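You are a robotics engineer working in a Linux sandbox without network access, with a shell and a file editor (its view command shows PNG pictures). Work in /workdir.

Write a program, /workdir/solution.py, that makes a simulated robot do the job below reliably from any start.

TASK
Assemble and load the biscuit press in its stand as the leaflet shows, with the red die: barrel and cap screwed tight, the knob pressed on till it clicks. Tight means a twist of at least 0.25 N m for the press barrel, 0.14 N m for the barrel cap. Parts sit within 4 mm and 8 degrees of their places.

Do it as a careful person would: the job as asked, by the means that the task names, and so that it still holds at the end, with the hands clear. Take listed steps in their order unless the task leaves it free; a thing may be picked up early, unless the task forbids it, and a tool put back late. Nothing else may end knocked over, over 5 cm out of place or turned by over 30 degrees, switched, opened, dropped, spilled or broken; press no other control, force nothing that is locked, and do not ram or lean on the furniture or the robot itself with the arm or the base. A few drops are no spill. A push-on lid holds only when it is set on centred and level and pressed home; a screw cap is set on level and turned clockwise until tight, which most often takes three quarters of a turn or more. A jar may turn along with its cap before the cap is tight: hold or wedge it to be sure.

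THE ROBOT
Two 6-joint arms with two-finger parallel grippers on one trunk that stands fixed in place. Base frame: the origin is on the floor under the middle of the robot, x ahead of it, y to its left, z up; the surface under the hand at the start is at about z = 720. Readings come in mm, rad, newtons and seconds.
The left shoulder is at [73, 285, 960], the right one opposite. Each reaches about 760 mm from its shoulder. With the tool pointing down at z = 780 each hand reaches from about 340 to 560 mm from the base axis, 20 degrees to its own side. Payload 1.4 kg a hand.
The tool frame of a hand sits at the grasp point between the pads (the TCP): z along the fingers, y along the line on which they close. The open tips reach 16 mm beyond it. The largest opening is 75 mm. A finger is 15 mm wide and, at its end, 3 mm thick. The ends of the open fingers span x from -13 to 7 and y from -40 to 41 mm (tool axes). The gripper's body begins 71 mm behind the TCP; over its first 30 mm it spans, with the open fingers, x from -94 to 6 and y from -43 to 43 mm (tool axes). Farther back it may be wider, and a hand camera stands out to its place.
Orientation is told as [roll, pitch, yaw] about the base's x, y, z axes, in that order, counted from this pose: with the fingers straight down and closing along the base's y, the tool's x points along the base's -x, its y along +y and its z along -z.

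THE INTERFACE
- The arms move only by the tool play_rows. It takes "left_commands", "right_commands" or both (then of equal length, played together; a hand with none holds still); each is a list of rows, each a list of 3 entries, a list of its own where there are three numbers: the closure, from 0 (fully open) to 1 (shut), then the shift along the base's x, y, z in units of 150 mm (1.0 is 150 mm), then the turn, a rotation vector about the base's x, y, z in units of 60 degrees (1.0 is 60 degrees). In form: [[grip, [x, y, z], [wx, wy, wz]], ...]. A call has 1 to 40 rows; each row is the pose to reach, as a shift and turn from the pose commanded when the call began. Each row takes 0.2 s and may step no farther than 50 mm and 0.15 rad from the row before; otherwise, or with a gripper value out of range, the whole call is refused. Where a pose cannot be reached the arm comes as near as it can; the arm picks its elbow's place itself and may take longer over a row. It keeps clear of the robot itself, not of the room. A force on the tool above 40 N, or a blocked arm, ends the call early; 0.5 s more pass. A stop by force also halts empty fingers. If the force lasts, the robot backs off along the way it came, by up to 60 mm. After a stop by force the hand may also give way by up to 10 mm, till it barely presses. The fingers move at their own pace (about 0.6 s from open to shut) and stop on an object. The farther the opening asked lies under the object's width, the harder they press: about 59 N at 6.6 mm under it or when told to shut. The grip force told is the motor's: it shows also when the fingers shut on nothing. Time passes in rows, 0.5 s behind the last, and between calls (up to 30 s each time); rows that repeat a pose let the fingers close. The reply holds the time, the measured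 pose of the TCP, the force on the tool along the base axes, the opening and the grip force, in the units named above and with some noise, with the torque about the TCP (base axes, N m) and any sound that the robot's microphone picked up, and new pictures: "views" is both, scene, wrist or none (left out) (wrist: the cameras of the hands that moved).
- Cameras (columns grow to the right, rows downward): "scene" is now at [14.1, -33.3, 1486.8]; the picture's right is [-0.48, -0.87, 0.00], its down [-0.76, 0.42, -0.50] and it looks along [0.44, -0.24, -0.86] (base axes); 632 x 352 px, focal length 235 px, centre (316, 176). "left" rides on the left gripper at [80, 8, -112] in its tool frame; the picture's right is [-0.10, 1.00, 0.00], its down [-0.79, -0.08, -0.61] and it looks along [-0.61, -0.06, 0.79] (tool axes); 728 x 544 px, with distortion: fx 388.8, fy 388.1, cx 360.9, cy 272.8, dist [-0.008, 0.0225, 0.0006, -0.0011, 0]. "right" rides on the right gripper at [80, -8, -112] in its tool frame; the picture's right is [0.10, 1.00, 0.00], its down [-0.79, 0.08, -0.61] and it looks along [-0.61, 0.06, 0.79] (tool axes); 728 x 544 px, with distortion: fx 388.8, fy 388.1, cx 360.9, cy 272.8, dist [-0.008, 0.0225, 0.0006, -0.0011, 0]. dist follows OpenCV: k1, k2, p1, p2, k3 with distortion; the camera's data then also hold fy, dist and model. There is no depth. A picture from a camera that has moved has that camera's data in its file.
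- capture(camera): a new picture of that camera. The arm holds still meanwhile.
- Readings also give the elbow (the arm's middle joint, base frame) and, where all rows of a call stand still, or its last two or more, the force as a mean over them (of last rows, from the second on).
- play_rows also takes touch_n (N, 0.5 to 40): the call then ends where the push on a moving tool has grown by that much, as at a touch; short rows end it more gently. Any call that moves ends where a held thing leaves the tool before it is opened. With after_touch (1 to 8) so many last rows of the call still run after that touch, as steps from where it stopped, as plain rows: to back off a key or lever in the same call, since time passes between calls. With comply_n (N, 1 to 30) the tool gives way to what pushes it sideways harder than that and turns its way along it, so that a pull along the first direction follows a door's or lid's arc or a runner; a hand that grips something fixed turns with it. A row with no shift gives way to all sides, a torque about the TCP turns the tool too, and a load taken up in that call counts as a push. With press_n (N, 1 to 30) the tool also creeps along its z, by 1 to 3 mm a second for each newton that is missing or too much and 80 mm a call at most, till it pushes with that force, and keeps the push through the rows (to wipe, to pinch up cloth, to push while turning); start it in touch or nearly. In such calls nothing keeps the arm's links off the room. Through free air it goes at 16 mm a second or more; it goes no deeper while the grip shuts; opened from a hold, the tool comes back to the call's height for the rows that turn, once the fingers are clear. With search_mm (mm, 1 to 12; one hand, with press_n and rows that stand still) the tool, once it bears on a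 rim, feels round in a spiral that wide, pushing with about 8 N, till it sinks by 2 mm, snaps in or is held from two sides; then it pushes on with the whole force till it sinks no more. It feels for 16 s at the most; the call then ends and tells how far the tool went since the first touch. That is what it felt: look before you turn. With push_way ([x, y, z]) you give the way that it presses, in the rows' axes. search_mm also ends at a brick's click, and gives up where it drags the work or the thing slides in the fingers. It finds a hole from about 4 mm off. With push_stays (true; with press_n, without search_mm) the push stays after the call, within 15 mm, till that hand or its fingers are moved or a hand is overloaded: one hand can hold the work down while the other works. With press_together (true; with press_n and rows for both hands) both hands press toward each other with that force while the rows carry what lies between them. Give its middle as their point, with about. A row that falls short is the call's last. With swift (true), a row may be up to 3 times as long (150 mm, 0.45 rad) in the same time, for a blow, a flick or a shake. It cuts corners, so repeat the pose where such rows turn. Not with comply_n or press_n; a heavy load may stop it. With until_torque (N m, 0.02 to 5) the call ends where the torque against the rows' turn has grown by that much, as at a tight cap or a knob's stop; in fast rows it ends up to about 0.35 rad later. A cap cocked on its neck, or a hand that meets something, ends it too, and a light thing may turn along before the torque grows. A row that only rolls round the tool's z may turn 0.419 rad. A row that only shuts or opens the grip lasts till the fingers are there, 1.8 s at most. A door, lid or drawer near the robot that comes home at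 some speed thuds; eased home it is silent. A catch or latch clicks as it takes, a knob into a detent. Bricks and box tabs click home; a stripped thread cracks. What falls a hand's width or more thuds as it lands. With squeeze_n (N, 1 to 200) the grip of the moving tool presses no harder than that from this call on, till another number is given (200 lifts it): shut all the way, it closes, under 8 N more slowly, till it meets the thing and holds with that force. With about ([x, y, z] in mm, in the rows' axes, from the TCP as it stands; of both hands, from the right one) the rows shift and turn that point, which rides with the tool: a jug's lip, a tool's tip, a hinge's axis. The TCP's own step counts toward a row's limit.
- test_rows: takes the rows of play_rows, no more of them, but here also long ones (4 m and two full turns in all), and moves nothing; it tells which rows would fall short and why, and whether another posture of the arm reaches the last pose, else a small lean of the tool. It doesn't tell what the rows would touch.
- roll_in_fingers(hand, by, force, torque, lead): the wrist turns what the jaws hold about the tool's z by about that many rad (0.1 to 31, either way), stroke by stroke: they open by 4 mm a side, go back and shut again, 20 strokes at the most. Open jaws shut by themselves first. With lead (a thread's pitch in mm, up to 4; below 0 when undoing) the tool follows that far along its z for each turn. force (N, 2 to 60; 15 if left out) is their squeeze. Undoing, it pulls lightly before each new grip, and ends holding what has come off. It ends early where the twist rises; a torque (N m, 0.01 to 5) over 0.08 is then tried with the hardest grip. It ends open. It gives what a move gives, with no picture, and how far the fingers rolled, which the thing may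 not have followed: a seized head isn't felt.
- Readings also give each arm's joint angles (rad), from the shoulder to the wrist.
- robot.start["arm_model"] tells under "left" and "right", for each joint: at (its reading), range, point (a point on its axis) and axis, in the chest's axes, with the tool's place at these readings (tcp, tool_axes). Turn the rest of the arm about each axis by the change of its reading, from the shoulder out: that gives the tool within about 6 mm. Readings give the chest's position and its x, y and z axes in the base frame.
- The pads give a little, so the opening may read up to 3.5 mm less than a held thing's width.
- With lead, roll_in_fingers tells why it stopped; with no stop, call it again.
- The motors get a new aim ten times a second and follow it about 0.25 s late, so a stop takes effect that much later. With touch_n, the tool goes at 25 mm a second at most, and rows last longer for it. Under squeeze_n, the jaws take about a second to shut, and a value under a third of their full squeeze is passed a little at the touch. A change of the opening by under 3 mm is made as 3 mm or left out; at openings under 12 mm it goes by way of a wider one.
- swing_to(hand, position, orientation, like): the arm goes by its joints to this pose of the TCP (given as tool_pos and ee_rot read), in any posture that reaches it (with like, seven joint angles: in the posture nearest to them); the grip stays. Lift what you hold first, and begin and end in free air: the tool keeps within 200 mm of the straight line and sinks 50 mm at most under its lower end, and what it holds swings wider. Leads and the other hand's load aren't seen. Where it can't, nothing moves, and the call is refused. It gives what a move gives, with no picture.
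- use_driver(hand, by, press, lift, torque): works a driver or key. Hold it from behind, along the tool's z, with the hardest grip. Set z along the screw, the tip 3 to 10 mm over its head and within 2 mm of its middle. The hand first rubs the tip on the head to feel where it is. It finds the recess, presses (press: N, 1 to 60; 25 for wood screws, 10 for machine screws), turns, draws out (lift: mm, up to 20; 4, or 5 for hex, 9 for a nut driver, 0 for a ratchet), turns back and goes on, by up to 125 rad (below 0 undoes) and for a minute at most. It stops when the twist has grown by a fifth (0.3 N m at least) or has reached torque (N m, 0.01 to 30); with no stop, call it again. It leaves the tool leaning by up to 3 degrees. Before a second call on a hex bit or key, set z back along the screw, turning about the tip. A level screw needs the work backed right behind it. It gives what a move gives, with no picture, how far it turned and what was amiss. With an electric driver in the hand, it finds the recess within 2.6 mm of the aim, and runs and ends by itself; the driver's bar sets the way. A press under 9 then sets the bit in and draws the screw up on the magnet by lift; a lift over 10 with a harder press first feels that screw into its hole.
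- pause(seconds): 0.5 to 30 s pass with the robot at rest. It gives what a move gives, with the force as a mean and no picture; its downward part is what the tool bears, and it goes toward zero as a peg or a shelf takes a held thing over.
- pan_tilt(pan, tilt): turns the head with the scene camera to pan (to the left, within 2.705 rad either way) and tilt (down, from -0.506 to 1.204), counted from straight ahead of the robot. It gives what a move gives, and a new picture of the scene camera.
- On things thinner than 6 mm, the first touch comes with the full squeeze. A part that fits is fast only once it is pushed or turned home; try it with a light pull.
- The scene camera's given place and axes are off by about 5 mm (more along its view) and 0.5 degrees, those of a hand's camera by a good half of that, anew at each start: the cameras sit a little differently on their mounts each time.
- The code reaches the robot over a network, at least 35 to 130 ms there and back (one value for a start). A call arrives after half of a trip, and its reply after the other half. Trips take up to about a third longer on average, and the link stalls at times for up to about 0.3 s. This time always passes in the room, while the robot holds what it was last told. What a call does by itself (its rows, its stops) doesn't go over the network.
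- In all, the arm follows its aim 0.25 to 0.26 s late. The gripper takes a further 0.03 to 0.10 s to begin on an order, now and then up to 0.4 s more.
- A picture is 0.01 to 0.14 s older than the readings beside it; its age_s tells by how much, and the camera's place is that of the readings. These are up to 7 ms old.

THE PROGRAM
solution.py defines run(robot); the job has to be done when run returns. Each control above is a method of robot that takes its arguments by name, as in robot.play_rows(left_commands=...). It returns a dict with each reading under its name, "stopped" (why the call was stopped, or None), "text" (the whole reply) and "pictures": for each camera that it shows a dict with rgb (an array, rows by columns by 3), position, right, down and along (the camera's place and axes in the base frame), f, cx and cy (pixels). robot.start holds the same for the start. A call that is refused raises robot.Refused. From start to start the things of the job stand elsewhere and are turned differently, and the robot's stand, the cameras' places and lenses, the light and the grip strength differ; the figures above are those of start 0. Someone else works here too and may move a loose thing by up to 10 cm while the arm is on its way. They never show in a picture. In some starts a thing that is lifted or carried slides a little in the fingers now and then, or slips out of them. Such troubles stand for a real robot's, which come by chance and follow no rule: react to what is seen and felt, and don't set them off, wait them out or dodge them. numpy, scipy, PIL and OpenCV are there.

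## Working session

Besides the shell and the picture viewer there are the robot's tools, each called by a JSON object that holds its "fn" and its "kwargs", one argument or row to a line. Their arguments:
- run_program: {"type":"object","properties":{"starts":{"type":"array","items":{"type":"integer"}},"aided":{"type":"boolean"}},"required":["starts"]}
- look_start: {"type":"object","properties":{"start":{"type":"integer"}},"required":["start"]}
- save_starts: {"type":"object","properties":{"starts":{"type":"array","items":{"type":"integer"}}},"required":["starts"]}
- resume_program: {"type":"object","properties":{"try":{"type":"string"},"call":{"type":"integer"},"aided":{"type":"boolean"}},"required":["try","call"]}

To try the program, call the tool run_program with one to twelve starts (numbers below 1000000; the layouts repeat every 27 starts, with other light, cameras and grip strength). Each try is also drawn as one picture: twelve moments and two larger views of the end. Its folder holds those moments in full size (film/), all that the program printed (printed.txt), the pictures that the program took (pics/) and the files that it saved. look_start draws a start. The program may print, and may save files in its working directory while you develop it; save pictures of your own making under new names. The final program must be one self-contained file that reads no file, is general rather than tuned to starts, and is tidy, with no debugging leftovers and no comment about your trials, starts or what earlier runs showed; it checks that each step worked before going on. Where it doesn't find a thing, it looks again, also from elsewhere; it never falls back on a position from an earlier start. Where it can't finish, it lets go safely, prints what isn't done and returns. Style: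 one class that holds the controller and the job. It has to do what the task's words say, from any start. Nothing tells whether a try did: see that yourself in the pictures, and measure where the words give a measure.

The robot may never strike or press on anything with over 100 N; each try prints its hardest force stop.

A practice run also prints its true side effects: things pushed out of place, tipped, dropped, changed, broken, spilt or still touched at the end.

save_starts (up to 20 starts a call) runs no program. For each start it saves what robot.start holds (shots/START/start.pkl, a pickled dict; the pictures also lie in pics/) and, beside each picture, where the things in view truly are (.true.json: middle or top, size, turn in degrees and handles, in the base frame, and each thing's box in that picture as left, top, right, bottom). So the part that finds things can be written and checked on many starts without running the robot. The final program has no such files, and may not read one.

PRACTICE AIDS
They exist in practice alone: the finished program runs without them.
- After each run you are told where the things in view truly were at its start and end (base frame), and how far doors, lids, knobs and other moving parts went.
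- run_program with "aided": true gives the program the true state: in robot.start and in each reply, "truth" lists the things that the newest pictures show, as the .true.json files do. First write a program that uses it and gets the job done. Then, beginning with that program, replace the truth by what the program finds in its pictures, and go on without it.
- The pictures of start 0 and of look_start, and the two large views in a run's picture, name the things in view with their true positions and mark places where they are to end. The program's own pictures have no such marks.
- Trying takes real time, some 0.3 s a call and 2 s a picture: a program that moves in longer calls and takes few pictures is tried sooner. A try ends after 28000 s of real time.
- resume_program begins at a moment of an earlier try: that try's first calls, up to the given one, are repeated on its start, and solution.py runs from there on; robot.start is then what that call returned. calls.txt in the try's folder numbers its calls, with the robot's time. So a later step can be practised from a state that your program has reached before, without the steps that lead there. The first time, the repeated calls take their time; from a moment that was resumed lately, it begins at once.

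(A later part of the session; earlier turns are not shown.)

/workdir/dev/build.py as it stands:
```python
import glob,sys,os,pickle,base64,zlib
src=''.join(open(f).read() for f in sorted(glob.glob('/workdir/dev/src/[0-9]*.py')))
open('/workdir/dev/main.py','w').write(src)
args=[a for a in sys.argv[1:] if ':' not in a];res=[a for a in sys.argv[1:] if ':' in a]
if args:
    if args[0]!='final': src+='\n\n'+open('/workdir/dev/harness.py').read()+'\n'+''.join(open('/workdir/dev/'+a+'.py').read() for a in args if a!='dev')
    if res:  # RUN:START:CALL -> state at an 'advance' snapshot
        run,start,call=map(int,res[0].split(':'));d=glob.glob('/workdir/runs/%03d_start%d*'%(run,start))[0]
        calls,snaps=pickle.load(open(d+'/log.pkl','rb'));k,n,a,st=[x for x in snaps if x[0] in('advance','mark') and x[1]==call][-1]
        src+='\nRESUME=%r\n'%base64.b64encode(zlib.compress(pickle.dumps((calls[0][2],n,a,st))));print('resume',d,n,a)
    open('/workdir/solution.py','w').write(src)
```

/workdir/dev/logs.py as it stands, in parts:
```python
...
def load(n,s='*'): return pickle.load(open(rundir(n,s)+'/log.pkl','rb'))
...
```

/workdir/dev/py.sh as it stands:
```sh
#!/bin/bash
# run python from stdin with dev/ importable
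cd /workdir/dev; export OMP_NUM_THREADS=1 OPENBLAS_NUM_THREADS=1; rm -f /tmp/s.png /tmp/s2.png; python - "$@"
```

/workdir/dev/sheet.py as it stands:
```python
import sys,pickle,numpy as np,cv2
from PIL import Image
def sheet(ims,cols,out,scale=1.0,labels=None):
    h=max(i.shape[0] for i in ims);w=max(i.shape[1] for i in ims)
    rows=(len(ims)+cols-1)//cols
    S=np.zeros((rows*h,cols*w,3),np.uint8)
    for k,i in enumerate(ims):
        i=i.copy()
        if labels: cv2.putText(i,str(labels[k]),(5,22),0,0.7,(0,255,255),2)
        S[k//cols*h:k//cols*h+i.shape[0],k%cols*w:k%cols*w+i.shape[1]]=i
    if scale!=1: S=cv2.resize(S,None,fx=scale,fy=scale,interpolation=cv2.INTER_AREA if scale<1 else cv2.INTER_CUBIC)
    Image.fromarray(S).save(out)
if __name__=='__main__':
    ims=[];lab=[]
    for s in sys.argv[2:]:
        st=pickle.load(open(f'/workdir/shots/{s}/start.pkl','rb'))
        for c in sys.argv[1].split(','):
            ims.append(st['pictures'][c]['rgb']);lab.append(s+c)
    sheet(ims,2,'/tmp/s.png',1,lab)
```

{"fn": "run_program", "kwargs": {
  "starts": [108,109,110,111,112,113,114,133]
}}

```text
start 108: the program ran to its end; ended at 1442 s after 630 calls; force stops 0; side effects: none; picture: runs/036_start108/film.png
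truly, at the start (base frame, mm): press stand middle [442.0, -84.0, 744.0], turned -93.0 degrees; winged nose ring middle [384.0, 39.0, 742.0], turned 2.0 degrees; flower die middle [336.0, 129.0, 734.0], turned 169.0 degrees; dough log middle [389.0, -201.0, 765.0], turned -147.0 degrees; plunger middle [325.0, -392.0, 763.0], turned -177.0 degrees; press barrel middle [561.0, -61.0, 757.0], turned -162.0 degrees; barrel cap middle [488.0, -455.0, 737.0], turned -56.0 degrees; plunger knob middle [525.0, -244.0, 744.0], turned -163.0 degrees; white prep board middle [462.0, -85.0, 725.0], turned -93.0 degrees; clover die middle [479.0, 179.0, 734.0], turned -93.0 degrees; ring die middle [558.0, 151.0, 734.0], turned -93.0 degrees
truly, at the end (base frame, mm): press stand middle [442.0, -84.0, 744.0], turned -93.0 degrees; winged nose ring middle [442.0, -84.0, 758.0], turned 86.0 degrees; plunger middle [442.0, -84.0, 862.0], turned -174.0 degrees; press barrel middle [442.0, -84.0, 809.0], turned 61.0 degrees; barrel cap middle [442.0, -84.0, 857.0], turned 166.0 degrees; plunger knob middle [442.0, -84.0, 898.0], turned -79.0 degrees; clover die middle [479.0, 180.0, 734.0], turned -93.0 degrees; sugared doughnut middle [478.0, -669.0, 888.0]; ring die middle [558.0, 151.0, 734.0], turned -93.0 degrees; sugared doughnut middle [570.0, -671.0, 888.0]; white prep board middle [462.0, -85.0, 725.0], turned -93.0 degrees; cooking apple middle [421.0, -624.0, 666.0], turned -8.0 degrees
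truly, parts that move: pasta roller crank turns from 0 (shut) to 360 (open) degrees: -0 at the start, -0 to -0 on the way, -0 at the end; cooking apple basket slides from 0 (shut) to 250 (open) mm: 0 at the start, 0 to 0 on the way, 0 at the end
Looking for the barrel again.
Looking for the cap again.
The press is assembled and loaded: the barrel stood 0.72 N m, the cap stood 0.43 N m, and the knob clicked.

start 109: the program ran to its end; ended at 1150 s after 523 calls; force stops 0; side effects: none; picture: runs/036_start109/film.png
truly, at the start (base frame, mm): press stand middle [296.0, -8.0, 744.0], turned -167.0 degrees; winged nose ring middle [313.0, 127.0, 742.0], turned -9.0 degrees; flower die middle [426.0, 102.0, 734.0], turned -98.0 degrees; dough log middle [467.0, 23.0, 765.0], turned -104.0 degrees; plunger middle [304.0, -336.0, 763.0], turned 12.0 degrees; press barrel middle [196.0, 217.0, 751.0], turned -117.0 degrees; barrel cap middle [217.0, -135.0, 738.0], turned -98.0 degrees; plunger knob middle [500.0, -329.0, 744.0], turned -105.0 degrees; white prep board middle [361.0, -43.0, 725.0], turned -89.0 degrees; clover die middle [360.0, 222.0, 734.0], turned -89.0 degrees; ring die middle [441.0, 199.0, 734.0], turned -89.0 degrees; pasta roller crank middle [703.0, -295.0, 928.0], turned to -0.0 degrees (shut 0.0, open 360.0); cooking apple middle [321.0, -574.0, 666.0], turned -8.0 degrees
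truly, at the end (base frame, mm): press stand middle [296.0, -8.0, 744.0], turned -168.0 degrees; winged nose ring middle [296.0, -8.0, 758.0], turned 11.0 degrees; plunger middle [295.0, -8.0, 862.0], turned -29.0 degrees; press barrel middle [296.0, -8.0, 809.0], turned 130.0 degrees; barrel cap middle [296.0, -8.0, 857.0], turned -75.0 degrees; plunger knob middle [295.0, -8.0, 898.0], turned -68.0 degrees; sugared doughnut middle [378.0, -619.0, 888.0]; clover die middle [360.0, 222.0, 734.0], turned -89.0 degrees; sugared doughnut middle [470.0, -621.0, 888.0]; ring die middle [441.0, 199.0, 734.0], turned -89.0 degrees; doughnut tray middle [425.0, -680.0, 878.0], turned -90.0 degrees; sugared doughnut middle [380.0, -738.0, 888.0]; cooking apple middle [321.0, -574.0, 666.0], turned -8.0 degrees; cooking apple middle [435.0, -567.0, 666.0], turned 2.0 degrees; sugared doughnut middle [471.0, -738.0, 888.0]; pasta roller crank middle [703.0, -295.0, 928.0], turned to -0.0 degrees (shut 0.0, open 360.0)
truly, parts that move: pasta roller crank turns from 0 (shut) to 360 (open) degrees: -0 at the start, -0 to -0 on the way, -0 at the end
The press is assembled and loaded: the barrel stood 0.53 N m, the cap stood 0.45 N m, and the knob clicked.

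start 110: the program ran to its end; ended at 1258 s after 586 calls; force stops 0; side effects: none; picture: runs/036_start110/film.png
truly, at the start (base frame, mm): press stand middle [557.0, 151.0, 744.0], turned -138.0 degrees; winged nose ring middle [249.0, 190.0, 742.0], turned 68.0 degrees; flower die middle [380.0, 189.0, 734.0], turned 40.0 degrees; dough log middle [375.0, 48.0, 765.0], turned -80.0 degrees; plunger middle [627.0, -139.0, 763.0], turned 151.0 degrees; press barrel middle [464.0, 227.0, 757.0], turned 127.0 degrees; barrel cap middle [539.0, -161.0, 739.0], turned -113.0 degrees; plunger knob middle [634.0, 89.0, 744.0], turned 116.0 degrees; white prep board middle [432.0, 138.0, 725.0], turned -49.0 degrees; clover die middle [262.0, 341.0, 734.0], turned -49.0 degrees; ring die middle [339.0, 375.0, 734.0], turned -49.0 degrees; biscuit press leaflet middle [612.0, 446.0, 1005.0], turned -46.0 degrees
truly, at the end (base frame, mm): press stand middle [557.0, 151.0, 744.0], turned -138.0 degrees; winged nose ring middle [557.0, 150.0, 758.0], turned -139.0 degrees; flower die middle [557.0, 150.0, 754.0], turned 51.0 degrees; dough log middle [375.0, 48.0, 765.0], turned -80.0 degrees; plunger middle [627.0, -139.0, 763.0], turned 151.0 degrees; press barrel middle [496.0, 254.0, 757.0], turned 39.0 degrees; barrel cap middle [539.0, -161.0, 739.0], turned -113.0 degrees; plunger knob middle [634.0, 89.0, 744.0], turned 116.0 degrees; clover die middle [262.0, 341.0, 734.0], turned -49.0 degrees; ring die middle [339.0, 375.0, 734.0], turned -49.0 degrees; biscuit press leaflet middle [612.0, 446.0, 1005.0], turned -46.0 degrees; white prep board middle [432.0, 138.0, 725.0], turned -49.0 degrees
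truly, parts that move: pasta roller crank turns from 0 (shut) to 360 (open) degrees: -0 at the start, -0 to -0 on the way, -0 at the end; pasta roller front roll turns from 0 (shut) to 360 (open) degrees: 0 at the start, 0 to 0 on the way, 0 at the end; pasta roller back roll turns from 0 (shut) to 360 (open) degrees: -0 at the start, -0 to -0 on the way, -0 at the end
Recovering from a stop: left hand out of reach, approached as far as the arm can.
Recovering from a stop: left hand out of reach, approached as far as the arm can.
Recovering from a stop: left hand out of reach, approached as far as the arm can.
Recovering from a stop: left hand out of reach, approached as far as the arm can.
Recovering from a stop: left hand out of reach, approached as far as the arm can.
Recovering from a stop: left hand out of reach, approached as far as the arm can.
Recovering from a stop: left hand out of reach, approached as far as the arm can.
Recovering from a stop: left hand out of reach, approached as far as the arm can.
Looking for the barrel again.
Looking for the die again.
Looking for the die again.
Looking for the die again.
Recovering from a stop: left hand out of reach, approached as far as the arm can.
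Looking for the die again.
Looking for the die again.
Looking for the die again.
Looking for the die again.
Looking for the die again.
Looking for the die again.
Looking for the die again.
Looking for the barrel again.
Looking for the die again.
Looking for the die again.
Looking for the die again.
Looking for the die again.
Not done: fitting the die, barrel, dough, plunger, cap, knob (it failed at every attempt).

start 111: the program ran to its end; ended at 1071 s after 494 calls; force stops 0; side effects: none; picture: runs/036_start111/film.png
truly, at the start (base frame, mm): press stand middle [419.0, -108.0, 744.0], turned -92.0 degrees; winged nose ring middle [374.0, 34.0, 742.0], turned -125.0 degrees; flower die middle [345.0, 208.0, 734.0], turned 113.0 degrees; dough log middle [429.0, -336.0, 765.0], turned -103.0 degrees; plunger middle [348.0, -222.0, 763.0], turned -124.0 degrees; press barrel middle [532.0, -6.0, 757.0], turned 60.0 degrees; barrel cap middle [525.0, -241.0, 739.0], turned 9.0 degrees; plunger knob middle [551.0, -126.0, 744.0], turned -156.0 degrees; white prep board middle [439.0, -109.0, 725.0], turned -92.0 degrees; clover die middle [452.0, 156.0, 734.0], turned -92.0 degrees; ring die middle [531.0, 129.0, 734.0], turned -92.0 degrees
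truly, at the end (base frame, mm): press stand middle [419.0, -108.0, 744.0], turned -92.0 degrees; winged nose ring middle [420.0, -108.0, 758.0], turned -93.0 degrees; plunger middle [419.0, -109.0, 862.0], turned 143.0 degrees; press barrel middle [420.0, -108.0, 809.0], turned 37.0 degrees; barrel cap middle [420.0, -108.0, 857.0], turned -102.0 degrees; plunger knob middle [419.0, -109.0, 898.0], turned -139.0 degrees; sugared doughnut middle [428.0, -669.0, 888.0]; clover die middle [452.0, 156.0, 734.0], turned -92.0 degrees; sugared doughnut middle [520.0, -671.0, 888.0]; white prep board middle [439.0, -109.0, 725.0], turned -92.0 degrees; doughnut tray middle [475.0, -730.0, 878.0], turned -90.0 degrees; cooking apple middle [371.0, -624.0, 666.0], turned -8.0 degrees; ring die middle [531.0, 129.0, 734.0], turned -92.0 degrees
truly, parts that move: pasta roller crank turns from 0 (shut) to 360 (open) degrees: -0 at the start, -0 to -0 on the way, -0 at the end
Looking for the barrel again.
The press is assembled and loaded: the barrel stood 0.62 N m, the cap stood 0.47 N m, and the knob clicked.

start 112: the program ran to its end; ended at 1201 s after 522 calls; force stops 0; side effects: none; picture: runs/036_start112/film.png
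truly, at the start (base frame, mm): press stand middle [385.0, 0.0, 744.0], turned -90.0 degrees; winged nose ring middle [422.0, 153.0, 742.0], turned -97.0 degrees; flower die middle [548.0, 116.0, 734.0], turned 52.0 degrees; dough log middle [503.0, -80.0, 765.0], turned -6.0 degrees; plunger middle [245.0, -185.0, 758.0], turned -9.0 degrees; press barrel middle [302.0, 323.0, 757.0], turned -153.0 degrees; barrel cap middle [520.0, -164.0, 739.0], turned -60.0 degrees; plunger knob middle [400.0, -305.0, 744.0], turned 48.0 degrees; white prep board middle [405.0, 0.0, 725.0], turned -90.0 degrees; clover die middle [410.0, 265.0, 734.0], turned -90.0 degrees; ring die middle [490.0, 240.0, 734.0], turned -90.0 degrees; pasta roller crank middle [753.0, -245.0, 928.0], turned to -0.0 degrees (shut 0.0, open 360.0); biscuit press leaflet middle [764.0, 78.0, 1005.0], turned -87.0 degrees
truly, at the end (base frame, mm): press stand middle [386.0, 0.0, 744.0], turned -90.0 degrees; winged nose ring middle [386.0, 1.0, 758.0], turned -91.0 degrees; plunger middle [386.0, 0.0, 862.0], turned 135.0 degrees; press barrel middle [386.0, 1.0, 809.0], turned -52.0 degrees; barrel cap middle [386.0, 1.0, 857.0], turned -90.0 degrees; plunger knob middle [386.0, 0.0, 898.0], turned 80.0 degrees; clover die middle [410.0, 265.0, 734.0], turned -90.0 degrees; sugared doughnut middle [520.0, -571.0, 888.0]; ring die middle [490.0, 240.0, 734.0], turned -90.0 degrees; doughnut tray middle [475.0, -630.0, 878.0], turned -90.0 degrees; sugared doughnut middle [430.0, -688.0, 888.0]; cooking apple middle [371.0, -524.0, 666.0], turned -8.0 degrees; cooking apple middle [485.0, -517.0, 666.0], turned 2.0 degrees; cooking apple middle [379.0, -617.0, 666.0], turned -29.0 degrees
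truly, parts that move: pasta roller crank turns from 0 (shut) to 360 (open) degrees: -0 at the start, -0 to -0 on the way, -0 at the end; pasta roller front roll turns from 0 (shut) to 360 (open) degrees: 0 at the start, 0 to 0 on the way, 0 at the end; pasta roller back roll turns from 0 (shut) to 360 (open) degrees: -0 at the start, -0 to -0 on the way, -0 at the end; cooking apple basket slides from 0 (shut) to 250 (open) mm: 0 at the start, 0 to 0 on the way, 0 at the end
The press is assembled and loaded: the barrel stood 0.60 N m, the cap stood 0.40 N m, and the knob clicked.

start 113: the program ran to its end; ended at 1089 s after 466 calls; force stops 0; side effects: none; picture: runs/036_start113/film.png
truly, at the start (base frame, mm): press stand middle [450.0, 0.0, 744.0], turned -105.0 degrees; winged nose ring middle [268.0, 139.0, 741.0], turned 87.0 degrees; flower die middle [270.0, 308.0, 734.0], turned -82.0 degrees; dough log middle [512.0, -272.0, 765.0], turned 65.0 degrees; plunger middle [445.0, -216.0, 763.0], turned 95.0 degrees; press barrel middle [449.0, 228.0, 757.0], turned -8.0 degrees; barrel cap middle [309.0, -87.0, 739.0], turned -113.0 degrees; plunger knob middle [375.0, -176.0, 744.0], turned 22.0 degrees; white prep board middle [415.0, 55.0, 725.0], turned -88.0 degrees; clover die middle [411.0, 320.0, 734.0], turned -88.0 degrees; ring die middle [491.0, 298.0, 734.0], turned -88.0 degrees; pasta roller crank middle [753.0, -195.0, 928.0], turned to -0.0 degrees (shut 0.0, open 360.0); cooking apple middle [371.0, -474.0, 666.0], turned -8.0 degrees; cooking apple middle [485.0, -467.0, 666.0], turned 2.0 degrees; doughnut tray middle [475.0, -580.0, 878.0], turned -90.0 degrees; biscuit press leaflet middle [764.0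, 195.0, 1005.0], turned -88.0 degrees
truly, at the end (base frame, mm): press stand middle [450.0, 1.0, 744.0], turned -105.0 degrees; winged nose ring middle [450.0, 0.0, 758.0], turned -106.0 degrees; plunger middle [450.0, 0.0, 862.0], turned 168.0 degrees; press barrel middle [450.0, 0.0, 809.0], turned -20.0 degrees; barrel cap middle [450.0, 0.0, 857.0], turned 97.0 degrees; plunger knob middle [450.0, 0.0, 898.0], turned 126.0 degrees; sugared doughnut middle [428.0, -519.0, 888.0]; clover die middle [411.0, 320.0, 734.0], turned -88.0 degrees; sugared doughnut middle [520.0, -521.0, 888.0]; doughnut tray middle [475.0, -580.0, 878.0], turned -90.0 degrees; sugared doughnut middle [430.0, -638.0, 888.0]; ring die middle [491.0, 298.0, 734.0], turned -88.0 degrees; cooking apple middle [371.0, -474.0, 666.0], turned -8.0 degrees; cooking apple middle [379.0, -567.0, 666.0], turned -29.0 degrees; cooking apple middle [485.0, -467.0, 666.0], turned 2.0 degrees; cooking apple basket middle [459.0, -568.0, 669.0], slid to 0.0 (shut 0.0, open 250.0)
truly, parts that move: pasta roller crank turns from 0 (shut) to 360 (open) degrees: -0 at the start, -0 to -0 on the way, -0 at the end; cooking apple basket slides from 0 (shut) to 250 (open) mm: 0 at the start, 0 to 0 on the way, 0 at the end
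Looking for the barrel again.
The press is assembled and loaded: the barrel stood 0.88 N m, the cap stood 0.58 N m, and the knob clicked.

start 114: the program ran to its end; ended at 1327 s after 591 calls; force stops 0; side effects: none; picture: runs/036_start114/film.png
truly, at the start (base frame, mm): press stand middle [637.0, -131.0, 744.0], turned -167.0 degrees; winged nose ring middle [434.0, -101.0, 742.0], turned -38.0 degrees; flower die middle [374.0, 193.0, 734.0], turned 148.0 degrees; dough log middle [636.0, -259.0, 765.0], turned 38.0 degrees; plunger middle [525.0, -258.0, 763.0], turned 72.0 degrees; press barrel middle [487.0, 2.0, 757.0], turned -27.0 degrees; barrel cap middle [393.0, 76.0, 739.0], turned 103.0 degrees; plunger knob middle [402.0, -249.0, 744.0], turned -171.0 degrees; white prep board middle [512.0, 51.0, 725.0], turned -92.0 degrees; clover die middle [527.0, 316.0, 734.0], turned -92.0 degrees; ring die middle [606.0, 288.0, 734.0], turned -92.0 degrees; cooking apple middle [471.0, -474.0, 666.0], turned -8.0 degrees
truly, at the end (base frame, mm): press stand middle [639.0, -131.0, 744.0], turned -168.0 degrees; winged nose ring middle [639.0, -131.0, 758.0], turned 12.0 degrees; plunger middle [639.0, -131.0, 862.0], turned 140.0 degrees; press barrel middle [639.0, -131.0, 809.0], turned 98.0 degrees; barrel cap middle [639.0, -131.0, 857.0], turned -43.0 degrees; plunger knob middle [639.0, -131.0, 898.0], turned -144.0 degrees; sugared doughnut middle [528.0, -519.0, 888.0]; clover die middle [527.0, 316.0, 734.0], turned -92.0 degrees; doughnut tray middle [575.0, -580.0, 878.0], turned -90.0 degrees; sugared doughnut middle [620.0, -521.0, 888.0]; cooking apple middle [471.0, -474.0, 666.0], turned -8.0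 degrees; ring die middle [606.0, 288.0, 734.0], turned -92.0 degrees; cooking apple middle [479.0, -567.0, 666.0], turned -29.0 degrees; sugared doughnut middle [621.0, -638.0, 888.0]
truly, parts that move: pasta roller crank turns from 0 (shut) to 360 (open) degrees: -0 at the start, -0 to -0 on the way, -0 at the end; pasta roller front roll turns from 0 (shut) to 360 (open) degrees: 0 at the start, 0 to 0 on the way, 0 at the end; cooking apple basket slides from 0 (shut) to 250 (open) mm: 0 at the start, 0 to 0 on the way, 0 at the end; pasta roller back roll turns from 0 (shut) to 360 (open) degrees: -0 at the start, -0 to -0 on the way, -0 at the end
Looking for the barrel again.
Looking for the knob again.
The press is assembled and loaded: the barrel stood 0.67 N m, the cap stood 0.43 N m, and the knob clicked.

start 133: the program ran to its end; ended at 1356 s after 668 calls; force stops 0; side effects: none; picture: runs/036_start133/film.png
truly, at the start (base frame, mm): press stand middle [566.0, -344.0, 744.0], turned 170.0 degrees; winged nose ring middle [355.0, 21.0, 740.0], turned -88.0 degrees; flower die middle [427.0, 218.0, 734.0], turned -65.0 degrees; dough log middle [368.0, -309.0, 765.0], turned 64.0 degrees; plunger middle [373.0, -224.0, 763.0], turned 92.0 degrees; press barrel middle [550.0, 59.0, 757.0], turned -67.0 degrees; barrel cap middle [601.0, -145.0, 739.0], turned 107.0 degrees; plunger knob middle [391.0, -144.0, 744.0], turned 30.0 degrees; white prep board middle [505.0, -100.0, 725.0], turned -90.0 degrees; clover die middle [510.0, 165.0, 734.0], turned -90.0 degrees; ring die middle [590.0, 140.0, 734.0], turned -90.0 degrees; cooking apple middle [471.0, -624.0, 666.0], turned -8.0 degrees
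truly, at the end (base frame, mm): press stand middle [549.0, -348.0, 744.0], turned 169.0 degrees; winged nose ring middle [550.0, -347.0, 758.0], turned 169.0 degrees; plunger middle [549.0, -348.0, 862.0], turned -23.0 degrees; press barrel middle [550.0, -347.0, 809.0], turned -1.0 degrees; barrel cap middle [550.0, -347.0, 857.0], turned -83.0 degrees; plunger knob middle [549.0, -348.0, 898.0], turned -43.0 degrees; clover die middle [500.0, 162.0, 734.0], turned -91.0 degrees; sugared doughnut middle [528.0, -669.0, 888.0]; white prep board middle [491.0, -103.0, 725.0], turned -91.0 degrees
truly, parts that move: pasta roller crank turns from 0 (shut) to 360 (open) degrees: -0 at the start, -0 to -0 on the way, -0 at the end; cooking apple basket slides from 0 (shut) to 250 (open) mm: 0 at the start, 0 to 0 on the way, 0 at the end
Looking for the barrel again.
The press is assembled and loaded: the barrel stood 0.61 N m, the cap stood 0.57 N m, and the knob clicked.
```

```bash
cd /workdir
ls runs/036_start110/pics/*.png | xargs -n1 basename | tr '\n' ' '; cat runs/036_start110/pics/$(ls runs/036_start110/pics | grep json | sed -n 20p); awk '{d=$2-p; p=$2; printf "%s:%.1f%s ", $1, d, ($4=="play_rows"?"":"("$4")")}' runs/036_start110/calls.txt
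```

```text
000_left.png 000_right.png 000_scene.png 004_scene.png 007_left.png 010_left.png 012_left.png 015_left.png 024_scene.png 027_left.png 029_left.png 032_left.png 035_left.png 044_scene.png 047_left.png 049_left.png 052_left.png 055_left.png 064_scene.png 067_left.png 069_left.png 072_left.png 074_left.png 083_scene.png 085_left.png 088_left.png 091_left.png 093_left.png 101_scene.png 103_left.png 106_left.png 108_left.png 110_left.png 118_scene.png 120_left.png 123_left.png 125_left.png 127_left.png 135_scene.png 137_left.png 139_left.png 142_left.png 144_left.png 152_scene.png 154_left.png 156_left.png 159_left.png 161_left.png 163_left.png 167_right.png 169_right.png 171_right.png 173_right.png 175_right.png 180_left.png 182_left.png 184_left.png 191_left.png 195_left.png 198_left.png 206_left.png 217_left.png 225_left.png 236_left.png 244_left.png 255_left.png 262_left.png 273_left.png 281_left.png 292_left.png 299_left.png 310_left.png 318_left.png 333_left.png 336_left.png 338_left.png 340_left.png 342_left.png 344_left.png 352_left.png 354_left.png 357_left.png 362_left.png 373_left.png 375_left.png 377_left.png 379_left.png 381_left.png 383_left.png 385_left.png 387_left.png 390_left.png 392_left.png 394_left.png 401_left.png 403_left.png 406_left.png 412_left.png 415_left.png 417_left.png 419_left.png 421_left.png 432_left.png 434_left.png 437_left.png 445_left.png 447_left.png 449_left.png 451_left.png 453_left.png 455_left.png 457_left.png 459_left.png 461_left.png 464_left.png 466_left.png 475_left.png 477_left.png 479_left.png 488_left.png 490_left.png 492_left.png 494_left.png 496_left.png 498_left.png 500_left.png 502_left.png 513_left.png 515_left.png 517_left.png 525_left.png 527_left.png 530_left.png 532_left.png 534_left.png 544_left.png 546_left.png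 548_left.png 557_left.png 559_left.png 561_left.png 564_left.png 566_left.png 574_left.png 576_left.png 578_left.png 586_left.png 588_left.png 591_right.png 593_right.png 596_right.png 599_left.png 601_left.png 603_left.png 605_left.png 607_left.png 615_left.png 617_left.png 619_left.png 628_left.png 630_left.png 632_left.png 634_left.png 636_left.png {"position": [412.8, 134.8, 989.5], "right": [-0.2459, 0.9655, -0.0851], "down": [0.6584, 0.2308, 0.7164], "along": [0.7114, 0.1201, -0.6925], "f": 388.8, "cx": 360.9, "cy": 272.8, "fy": 388.1, "dist": [-0.008, 0.0225, 0.0006, -0.0011, 0], "model": "radial", "age_s": 0.031}1:2.8 2:2.7 3:1.1(pan_tilt) 4:5.7 5:0.8 6:4.3 7:0.7 8:2.7 9:0.7 10:1.7 11:0.7 12:2.3 13:2.0(pause) 14:0.7 15:2.4 16:2.0 17:0.7(swing_to) 18:1.1(pan_tilt) 19:5.4 20:0.7 21:3.9 22:0.8 23:2.6 24:0.8 25:1.6 26:0.8 27:2.2 28:2.0(pause) 29:0.8 30:2.3 31:2.0 32:0.8(swing_to) 33:1.0(pan_tilt) 34:5.5 35:0.7 36:3.8 37:0.8 38:2.6 39:0.8 40:1.6 41:0.8 42:2.2 43:2.1(pause) 44:0.7 45:2.4 46:1.9 47:0.8(swing_to) 48:1.0(pan_tilt) 49:5.6 50:0.8 51:3.8 52:0.8 53:2.6 54:0.8 55:1.6 56:0.8 57:2.2 58:2.0(pause) 59:0.8 60:2.4 61:1.9 62:0.8(swing_to) 63:1.0(pan_tilt) 64:5.7 65:0.8 66:3.8 67:0.8 68:2.7 69:0.7 70:1.6 71:0.8 72:2.2 73:2.1(pause) 74:0.7 75:2.4 76:1.9 77:0.8(swing_to) 78:1.0(pan_tilt) 79:5.7 80:0.7 81:3.9 82:0.7 83:2.7 84:0.7 85:1.7 86:0.7 87:2.3 88:2.0(pause) 89:0.8 90:2.3 91:2.0 92:0.7(swing_to) 93:1.1(pan_tilt) 94:5.5 95:0.7 96:3.9 97:0.7 98:2.7 99:0.8 100:1.6 101:0.7 102:1.9 103:2.0(pause) 104:0.8 105:2.3 106:2.0 107:0.7(swing_to) 108:1.1(pan_tilt) 109:5.6 110:0.8 111:3.8 112:0.8 113:2.6 114:0.8 115:1.7 116:0.7 117:2.1 118:2.0(pause) 119:0.7 120:2.4 121:2.0 122:0.7(swing_to) 123:1.1(pan_tilt) 124:5.2 125:0.7 126:3.8 127:0.8 128:2.6 129:0.8 130:1.6 131:0.8 132:2.0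 133:0.7 134:2.1 135:5.1 136:0.8 137:4.1 138:0.7 139:2.7 140:0.7 141:1.9 142:0.7 143:1.9 144:0.7 145:33.2 146:5.9 147:0.8 148:3.3 149:0.7 150:2.7 151:0.8 152:2.5 153:2.3 154:1.5 155:1.0(pause) 156:1.4 157:0.8 158:8.8 159:2.1 160:0.8 161:2.7 162:2.4 163:0.7 164:2.6 165:2.4 166:2.4 167:2.3 168:2.4 169:1.2 170:0.7 171:2.6 172:2.3 173:2.4 174:2.3 175:2.0 176:5.6 177:5.5 178:5.6 179:0.9 180:0.8 181:2.5 182:2.4 183:2.3 184:2.4 185:2.2 186:0.9 187:0.8 188:2.5 189:2.4 190:2.3 191:2.4 192:1.9 193:5.6 194:5.6 195:5.6 196:1.0 197:0.7 198:2.6 199:2.4 200:2.3 201:2.4 202:2.5 203:1.0 204:0.7 205:2.6 206:2.3 207:2.4 208:2.3 209:2.2 210:5.5 211:5.6 212:5.7 213:1.1 214:0.8 215:2.5 216:2.4 217:2.3 218:2.4 219:2.4 220:0.9 221:0.8 222:2.5 223:2.3 224:2.4 225:2.3 226:2.4 227:5.6 228:5.6 229:5.6 230:0.9 231:0.8 232:2.5 233:2.4 234:2.3 235:2.4 236:2.1 237:1.0 238:0.7 239:2.7 240:2.3 241:2.4 242:2.3 243:2.5 244:5.6 245:5.6 246:5.6 247:1.0 248:0.7 249:2.6 250:2.3 251:2.4 252:2.3 253:2.6 254:1.2 255:0.7 256:2.5 257:2.4 258:2.4 259:2.3 260:2.2 261:5.5 262:5.6 263:5.6 264:1.0 265:0.8 266:2.5 267:2.4 268:2.3 269:2.4 270:2.1 271:1.0 272:0.8 273:2.5 274:2.4 275:2.3 276:2.5 277:2.1 278:5.6 279:5.6 280:5.5 281:1.4 282:5.5 283:0.8 284:1.4 285:1.9 286:0.8 287:1.3 288:2.6 289:0.8 290:3.8 291:0.8 292:5.4 293:0.7 294:2.6 295:0.7 296:1.7 297:0.8 298:2.5 299:2.3 300:2.4 301:2.5 302:1.1(pause) 303:1.3 304:0.8 305:3.4 306:0.8 307:2.5 308:2.4 309:0.7 310:2.6 311:2.4 312:1.5 313:1.0 314:0.7 315:2.6 316:2.4 317:2.3 318:2.4 319:1.5 320:0.8 321:0.7 322:1.4 323:2.0 324:0.7 325:5.4 326:0.7 327:1.2 328:0.7 329:7.6 330:0.7 331:2.5 332:0.7 333:1.8 334:0.7 335:3.5 336:0.8 337:1.4 338:0.7 339:3.2 340:0.7 341:2.5 342:0.7 343:1.8 344:0.7 345:2.7 346:2.3 347:2.4 348:5.6 349:1.0(pause) 350:1.5 351:1.0 352:4.6 353:0.8 354:2.7 355:2.3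 356:0.8 357:1.4 358:2.0(pause) 359:1.0 360:2.1 361:0.7 362:2.0 363:0.8(swing_to) 364:0.8 365:3.9 366:0.7 367:2.4 368:0.7 369:1.7 370:0.7 371:2.8 372:2.3 373:2.4 374:1.7 375:1.1(pause) 376:0.7 377:1.0 378:1.9 379:9.0 380:1.0 381:0.7 382:2.5 383:0.7 384:1.6 385:0.8 386:2.5 387:1.8 388:1.0(pause) 389:0.8 390:0.9 391:2.0 392:3.6 393:0.7 394:2.5 395:0.8 396:2.0 397:0.7 398:4.9 399:0.8 400:1.3 401:0.8 402:2.9 403:0.7 404:2.4 405:0.8 406:1.7 407:0.8 408:6.9 409:0.7 410:2.4 411:0.8 412:1.6 413:0.8 414:2.5 415:1.8 416:1.0(pause) 417:0.8 418:0.9 419:2.0 420:8.9 421:2.2 422:0.7 423:2.5 424:0.7 425:1.6 426:0.7 427:2.5 428:1.8 429:1.0(pause) 430:0.8 431:0.9 432:2.0 433:8.5 434:0.7 435:2.7 436:0.7 437:2.0 438:0.7 439:3.5 440:0.7 441:1.4 442:0.7 443:5.6 444:0.7 445:2.4 446:0.8 447:1.7 448:0.8 449:2.6 450:2.3 451:2.4 452:5.3 453:1.0(pause) 454:0.8 455:1.2 456:1.9 457:7.9 458:0.8 459:2.6 460:0.8 461:1.6 462:0.7 463:2.6 464:5.7 465:1.0(pause) 466:1.2 467:2.0 468:1.9 469:6.0 470:0.7 471:1.6 472:0.7 473:9.4 474:1.3 475:0.8 476:2.4 477:0.8 478:1.5 479:0.8 480:2.5 481:1.8 482:1.0(pause) 483:0.8 484:0.9 485:2.0 486:8.9 487:2.6 488:0.7 489:2.4 490:0.8 491:1.6 492:0.8 493:2.5 494:2.0 495:1.0(pause) 496:0.8 497:1.2 498:1.9 499:1.2 500:7.4 501:0.7 502:3.7 503:0.8 504:8.2 505:0.8 506:2.5 507:0.8 508:1.6 509:0.8 510:2.5 511:1.7 512:1.1(pause) 513:0.7 514:1.0 515:1.9 516:6.2 517:0.7 518:2.5 519:0.8 520:1.8 521:0.7 522:2.6 523:1.9 524:1.1(pause) 525:0.7 526:1.0 527:2.0 528:5.2 529:0.8 530:1.5 531:0.7 532:4.1 533:5.6 534:0.7 535:2.4 536:0.7 537:2.1 538:0.8 539:6.3 540:3.5 541:0.8 542:1.1 543:0.7 544:4.5 545:0.7 546:2.5 547:0.7 548:1.7 549:0.8 550:2.5 551:5.7 552:1.1(pause) 553:0.7 554:1.8 555:1.9 556:2.9 557:0.7 558:2.3 559:0.8 560:1.6 561:0.8 562:2.5 563:1.8 564:1.1(pause) 565:0.7 566:1.0 567:1.9 568:6.2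 569:0.7 570:1.7 571:0.8 572:7.3 573:0.7 574:2.5 575:0.8 576:1.6 577:0.8 578:2.5 579:2.4 580:2.3 581:1.8 582:1.0(pause) 583:0.8 584:0.9 585:2.0 586:6.8 
```

View /workdir/runs/036_start110/film.png

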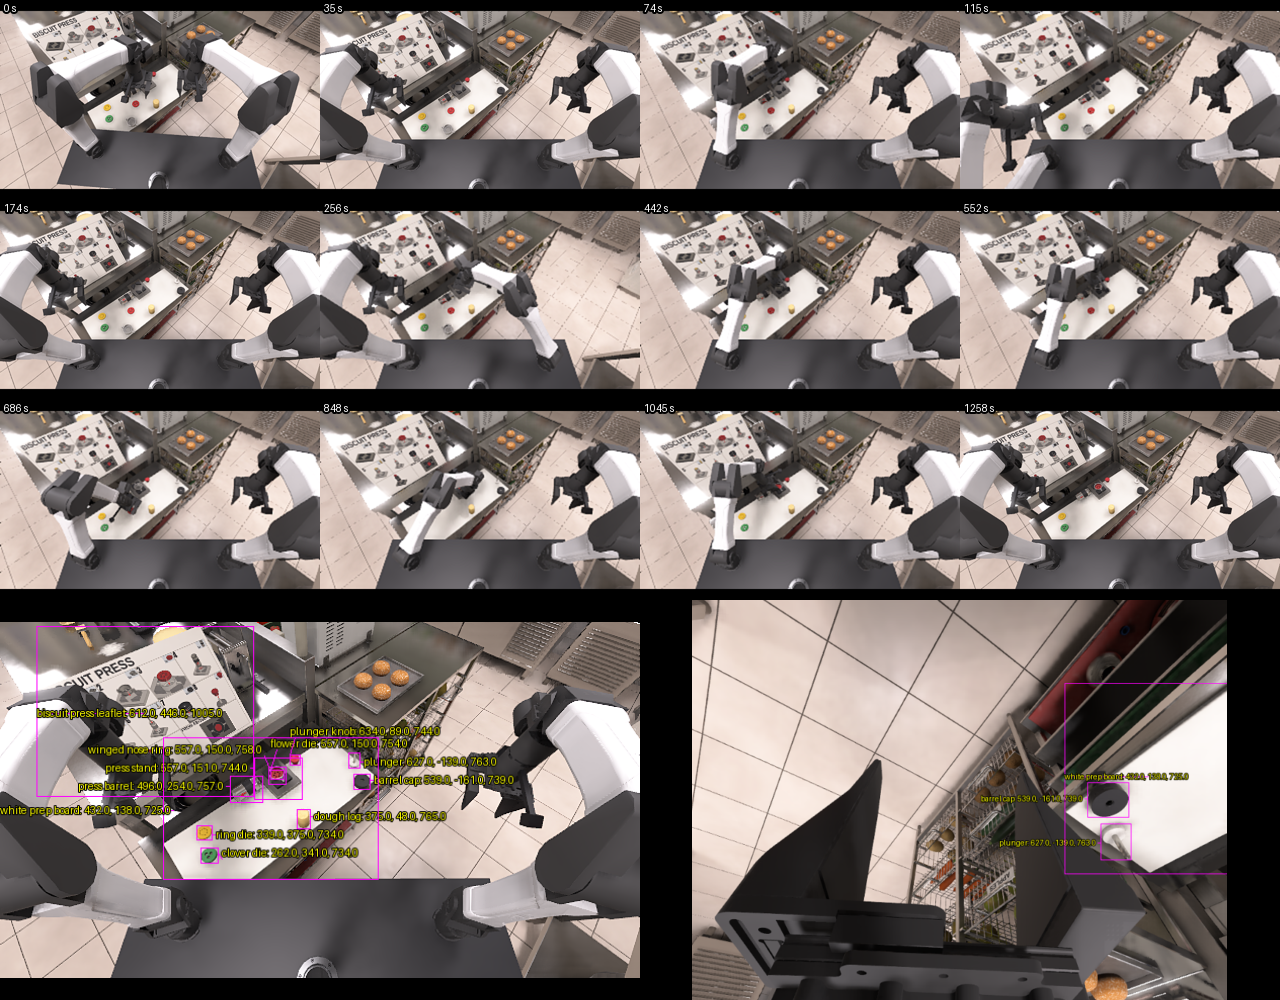

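```bash
cd /workdir/dev; ./py.sh <<'E'
from PIL import Image
import numpy as np, json
from sheet import sheet
ns=[15,163,195,198,244,318,333,340,342,352,357,362,373,375,379,385,394,401,406,412]
ims=[np.array(Image.open(f'/workdir/runs/036_start110/pics/{n:03d}_left.png').convert('RGB'))[::-1,::-1].copy() for n in ns]
sheet(ims,5,'/tmp/s.png',0.52,ns)
for n in (7,10,12,15,154,156,159,161,163):
    print(n,json.load(open(f'/workdir/runs/036_start110/pics/{n:03d}_left.json'))['position'])
E
```

```text
7 [404.5, 139.2, 994.2]
10 [441.4, 246.5, 982.6]
12 [199.5, 222.1, 1034.7]
15 [146.2, 270.6, 1066.0]
154 [413.7, 131.9, 988.0]
156 [445.2, 245.8, 985.5]
159 [202.1, 226.5, 1037.7]
161 [146.4, 275.1, 1066.9]
163 [55.8, 320.5, 1068.7]
```

View /tmp/s.png

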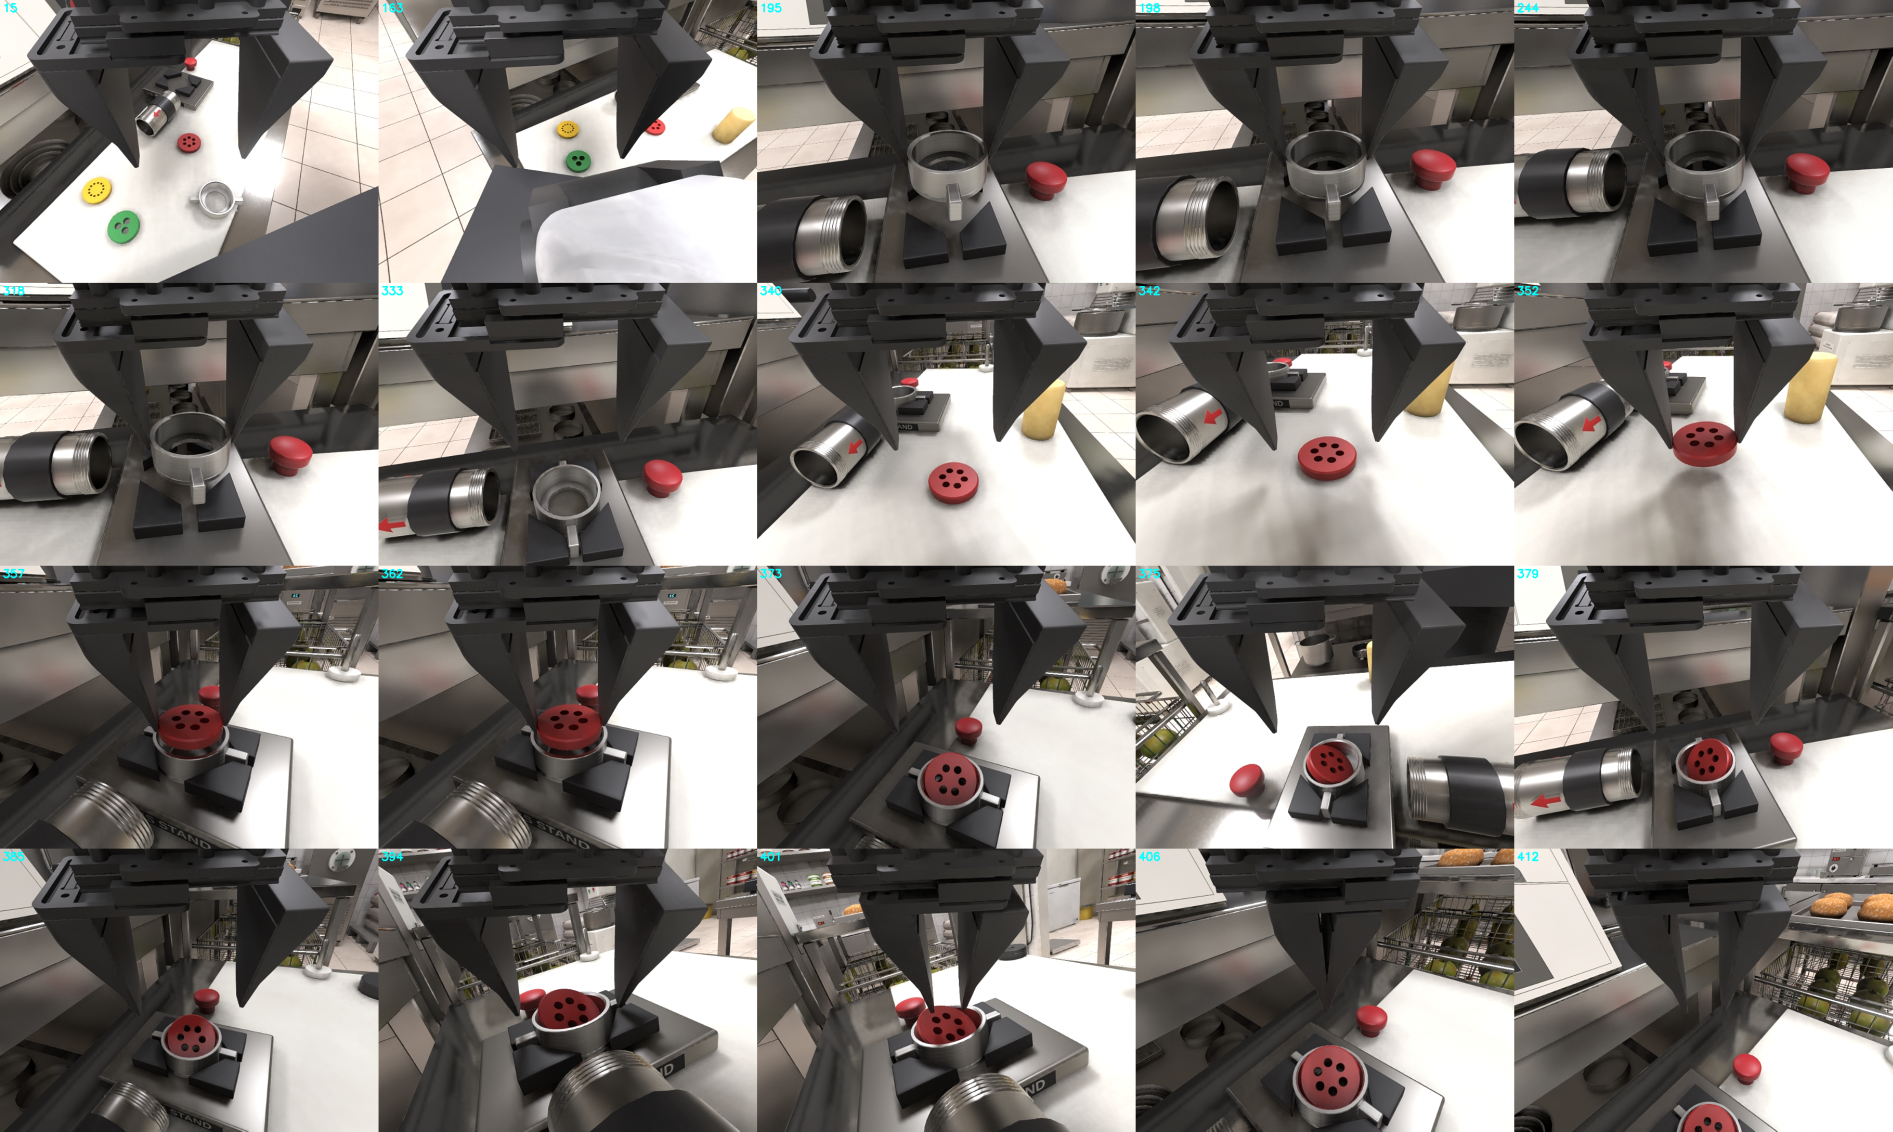

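```bash
cd /workdir/dev; ./py.sh <<'E'
from PIL import Image
import numpy as np, json
from sheet import sheet
ns=[421,432,437,445,451,466,475,479,488,502,513,525,534,544,548,566,578,588,607,636]
ims=[np.array(Image.open(f'/workdir/runs/036_start110/pics/{n:03d}_left.png').convert('RGB'))[::-1,::-1].copy() for n in ns]
sheet(ims,5,'/tmp/s.png',0.52,ns)
E
```

```text
(no output)
```

View /tmp/s.png

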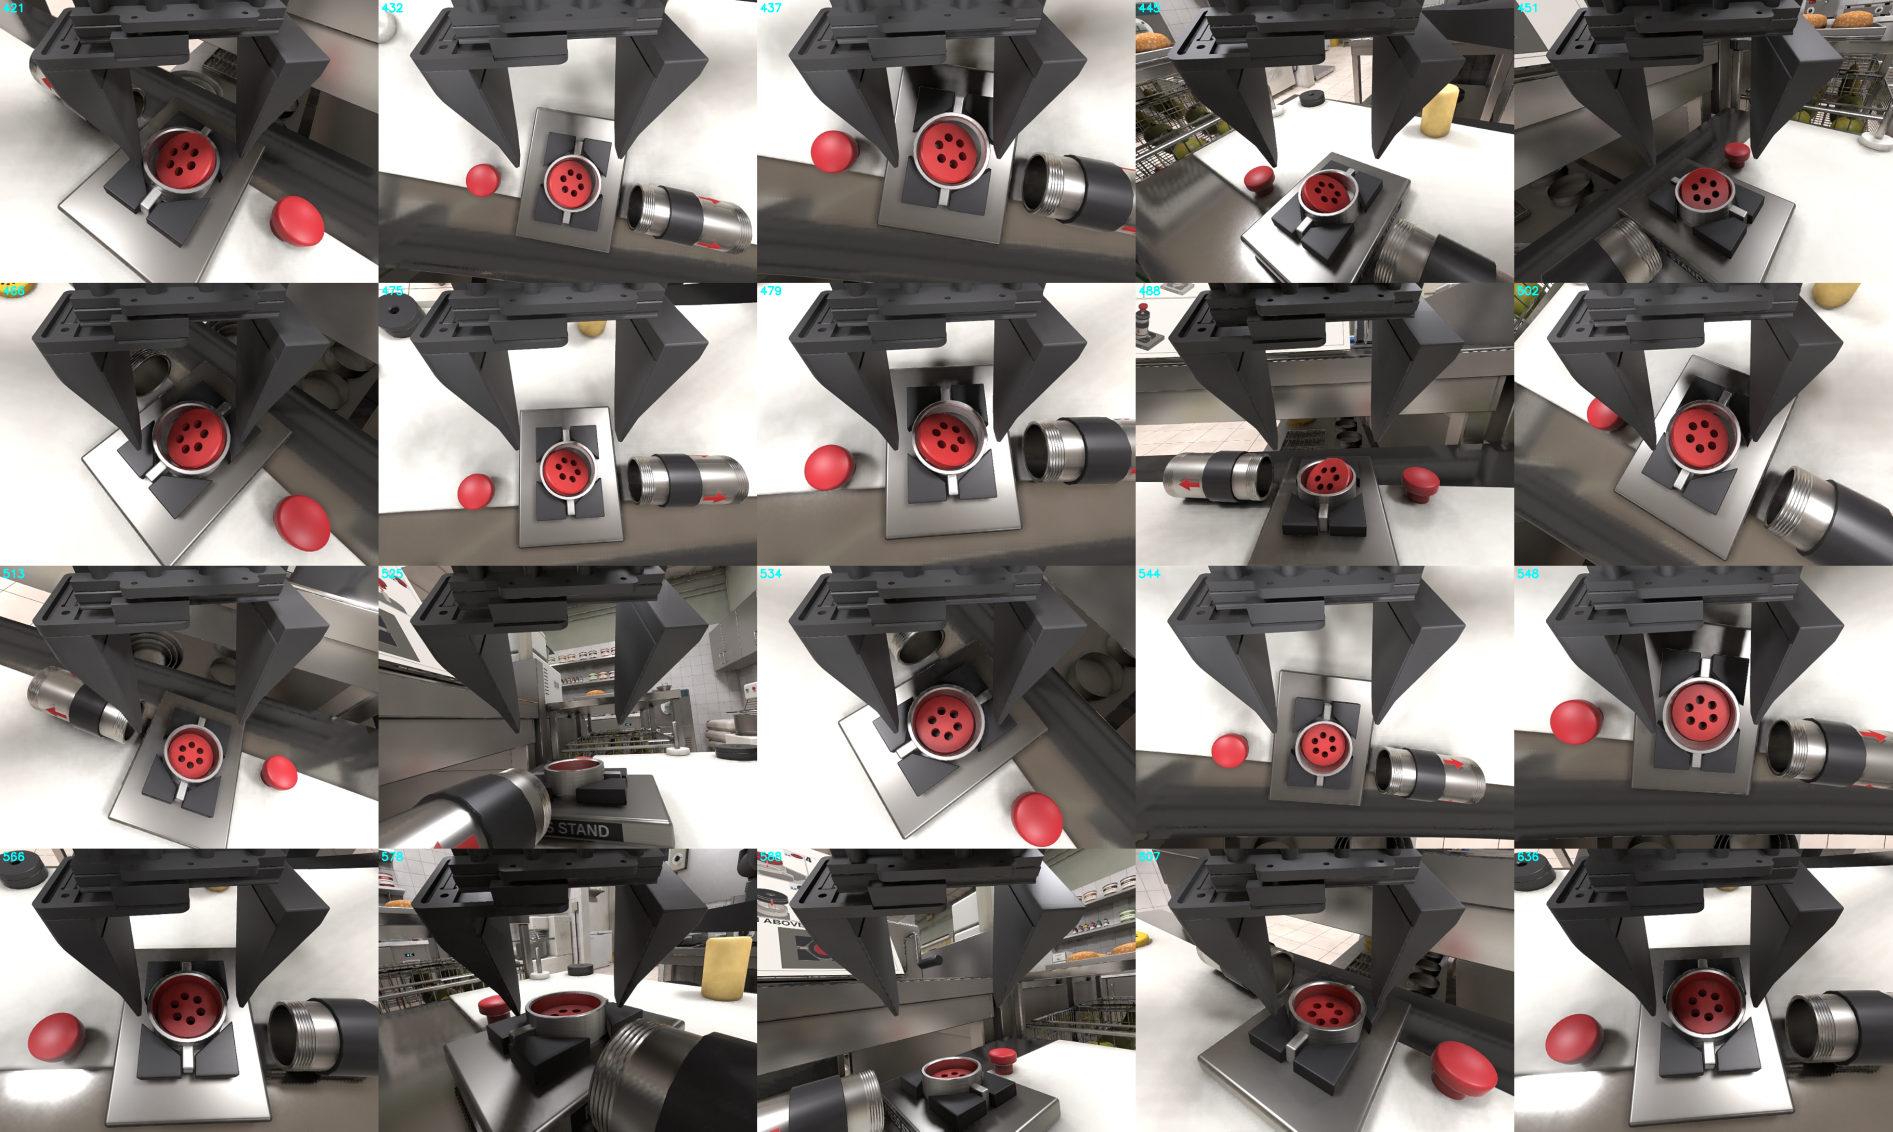

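```bash
cd /workdir
python dev/build.py dev
```

```text
(no output)
```

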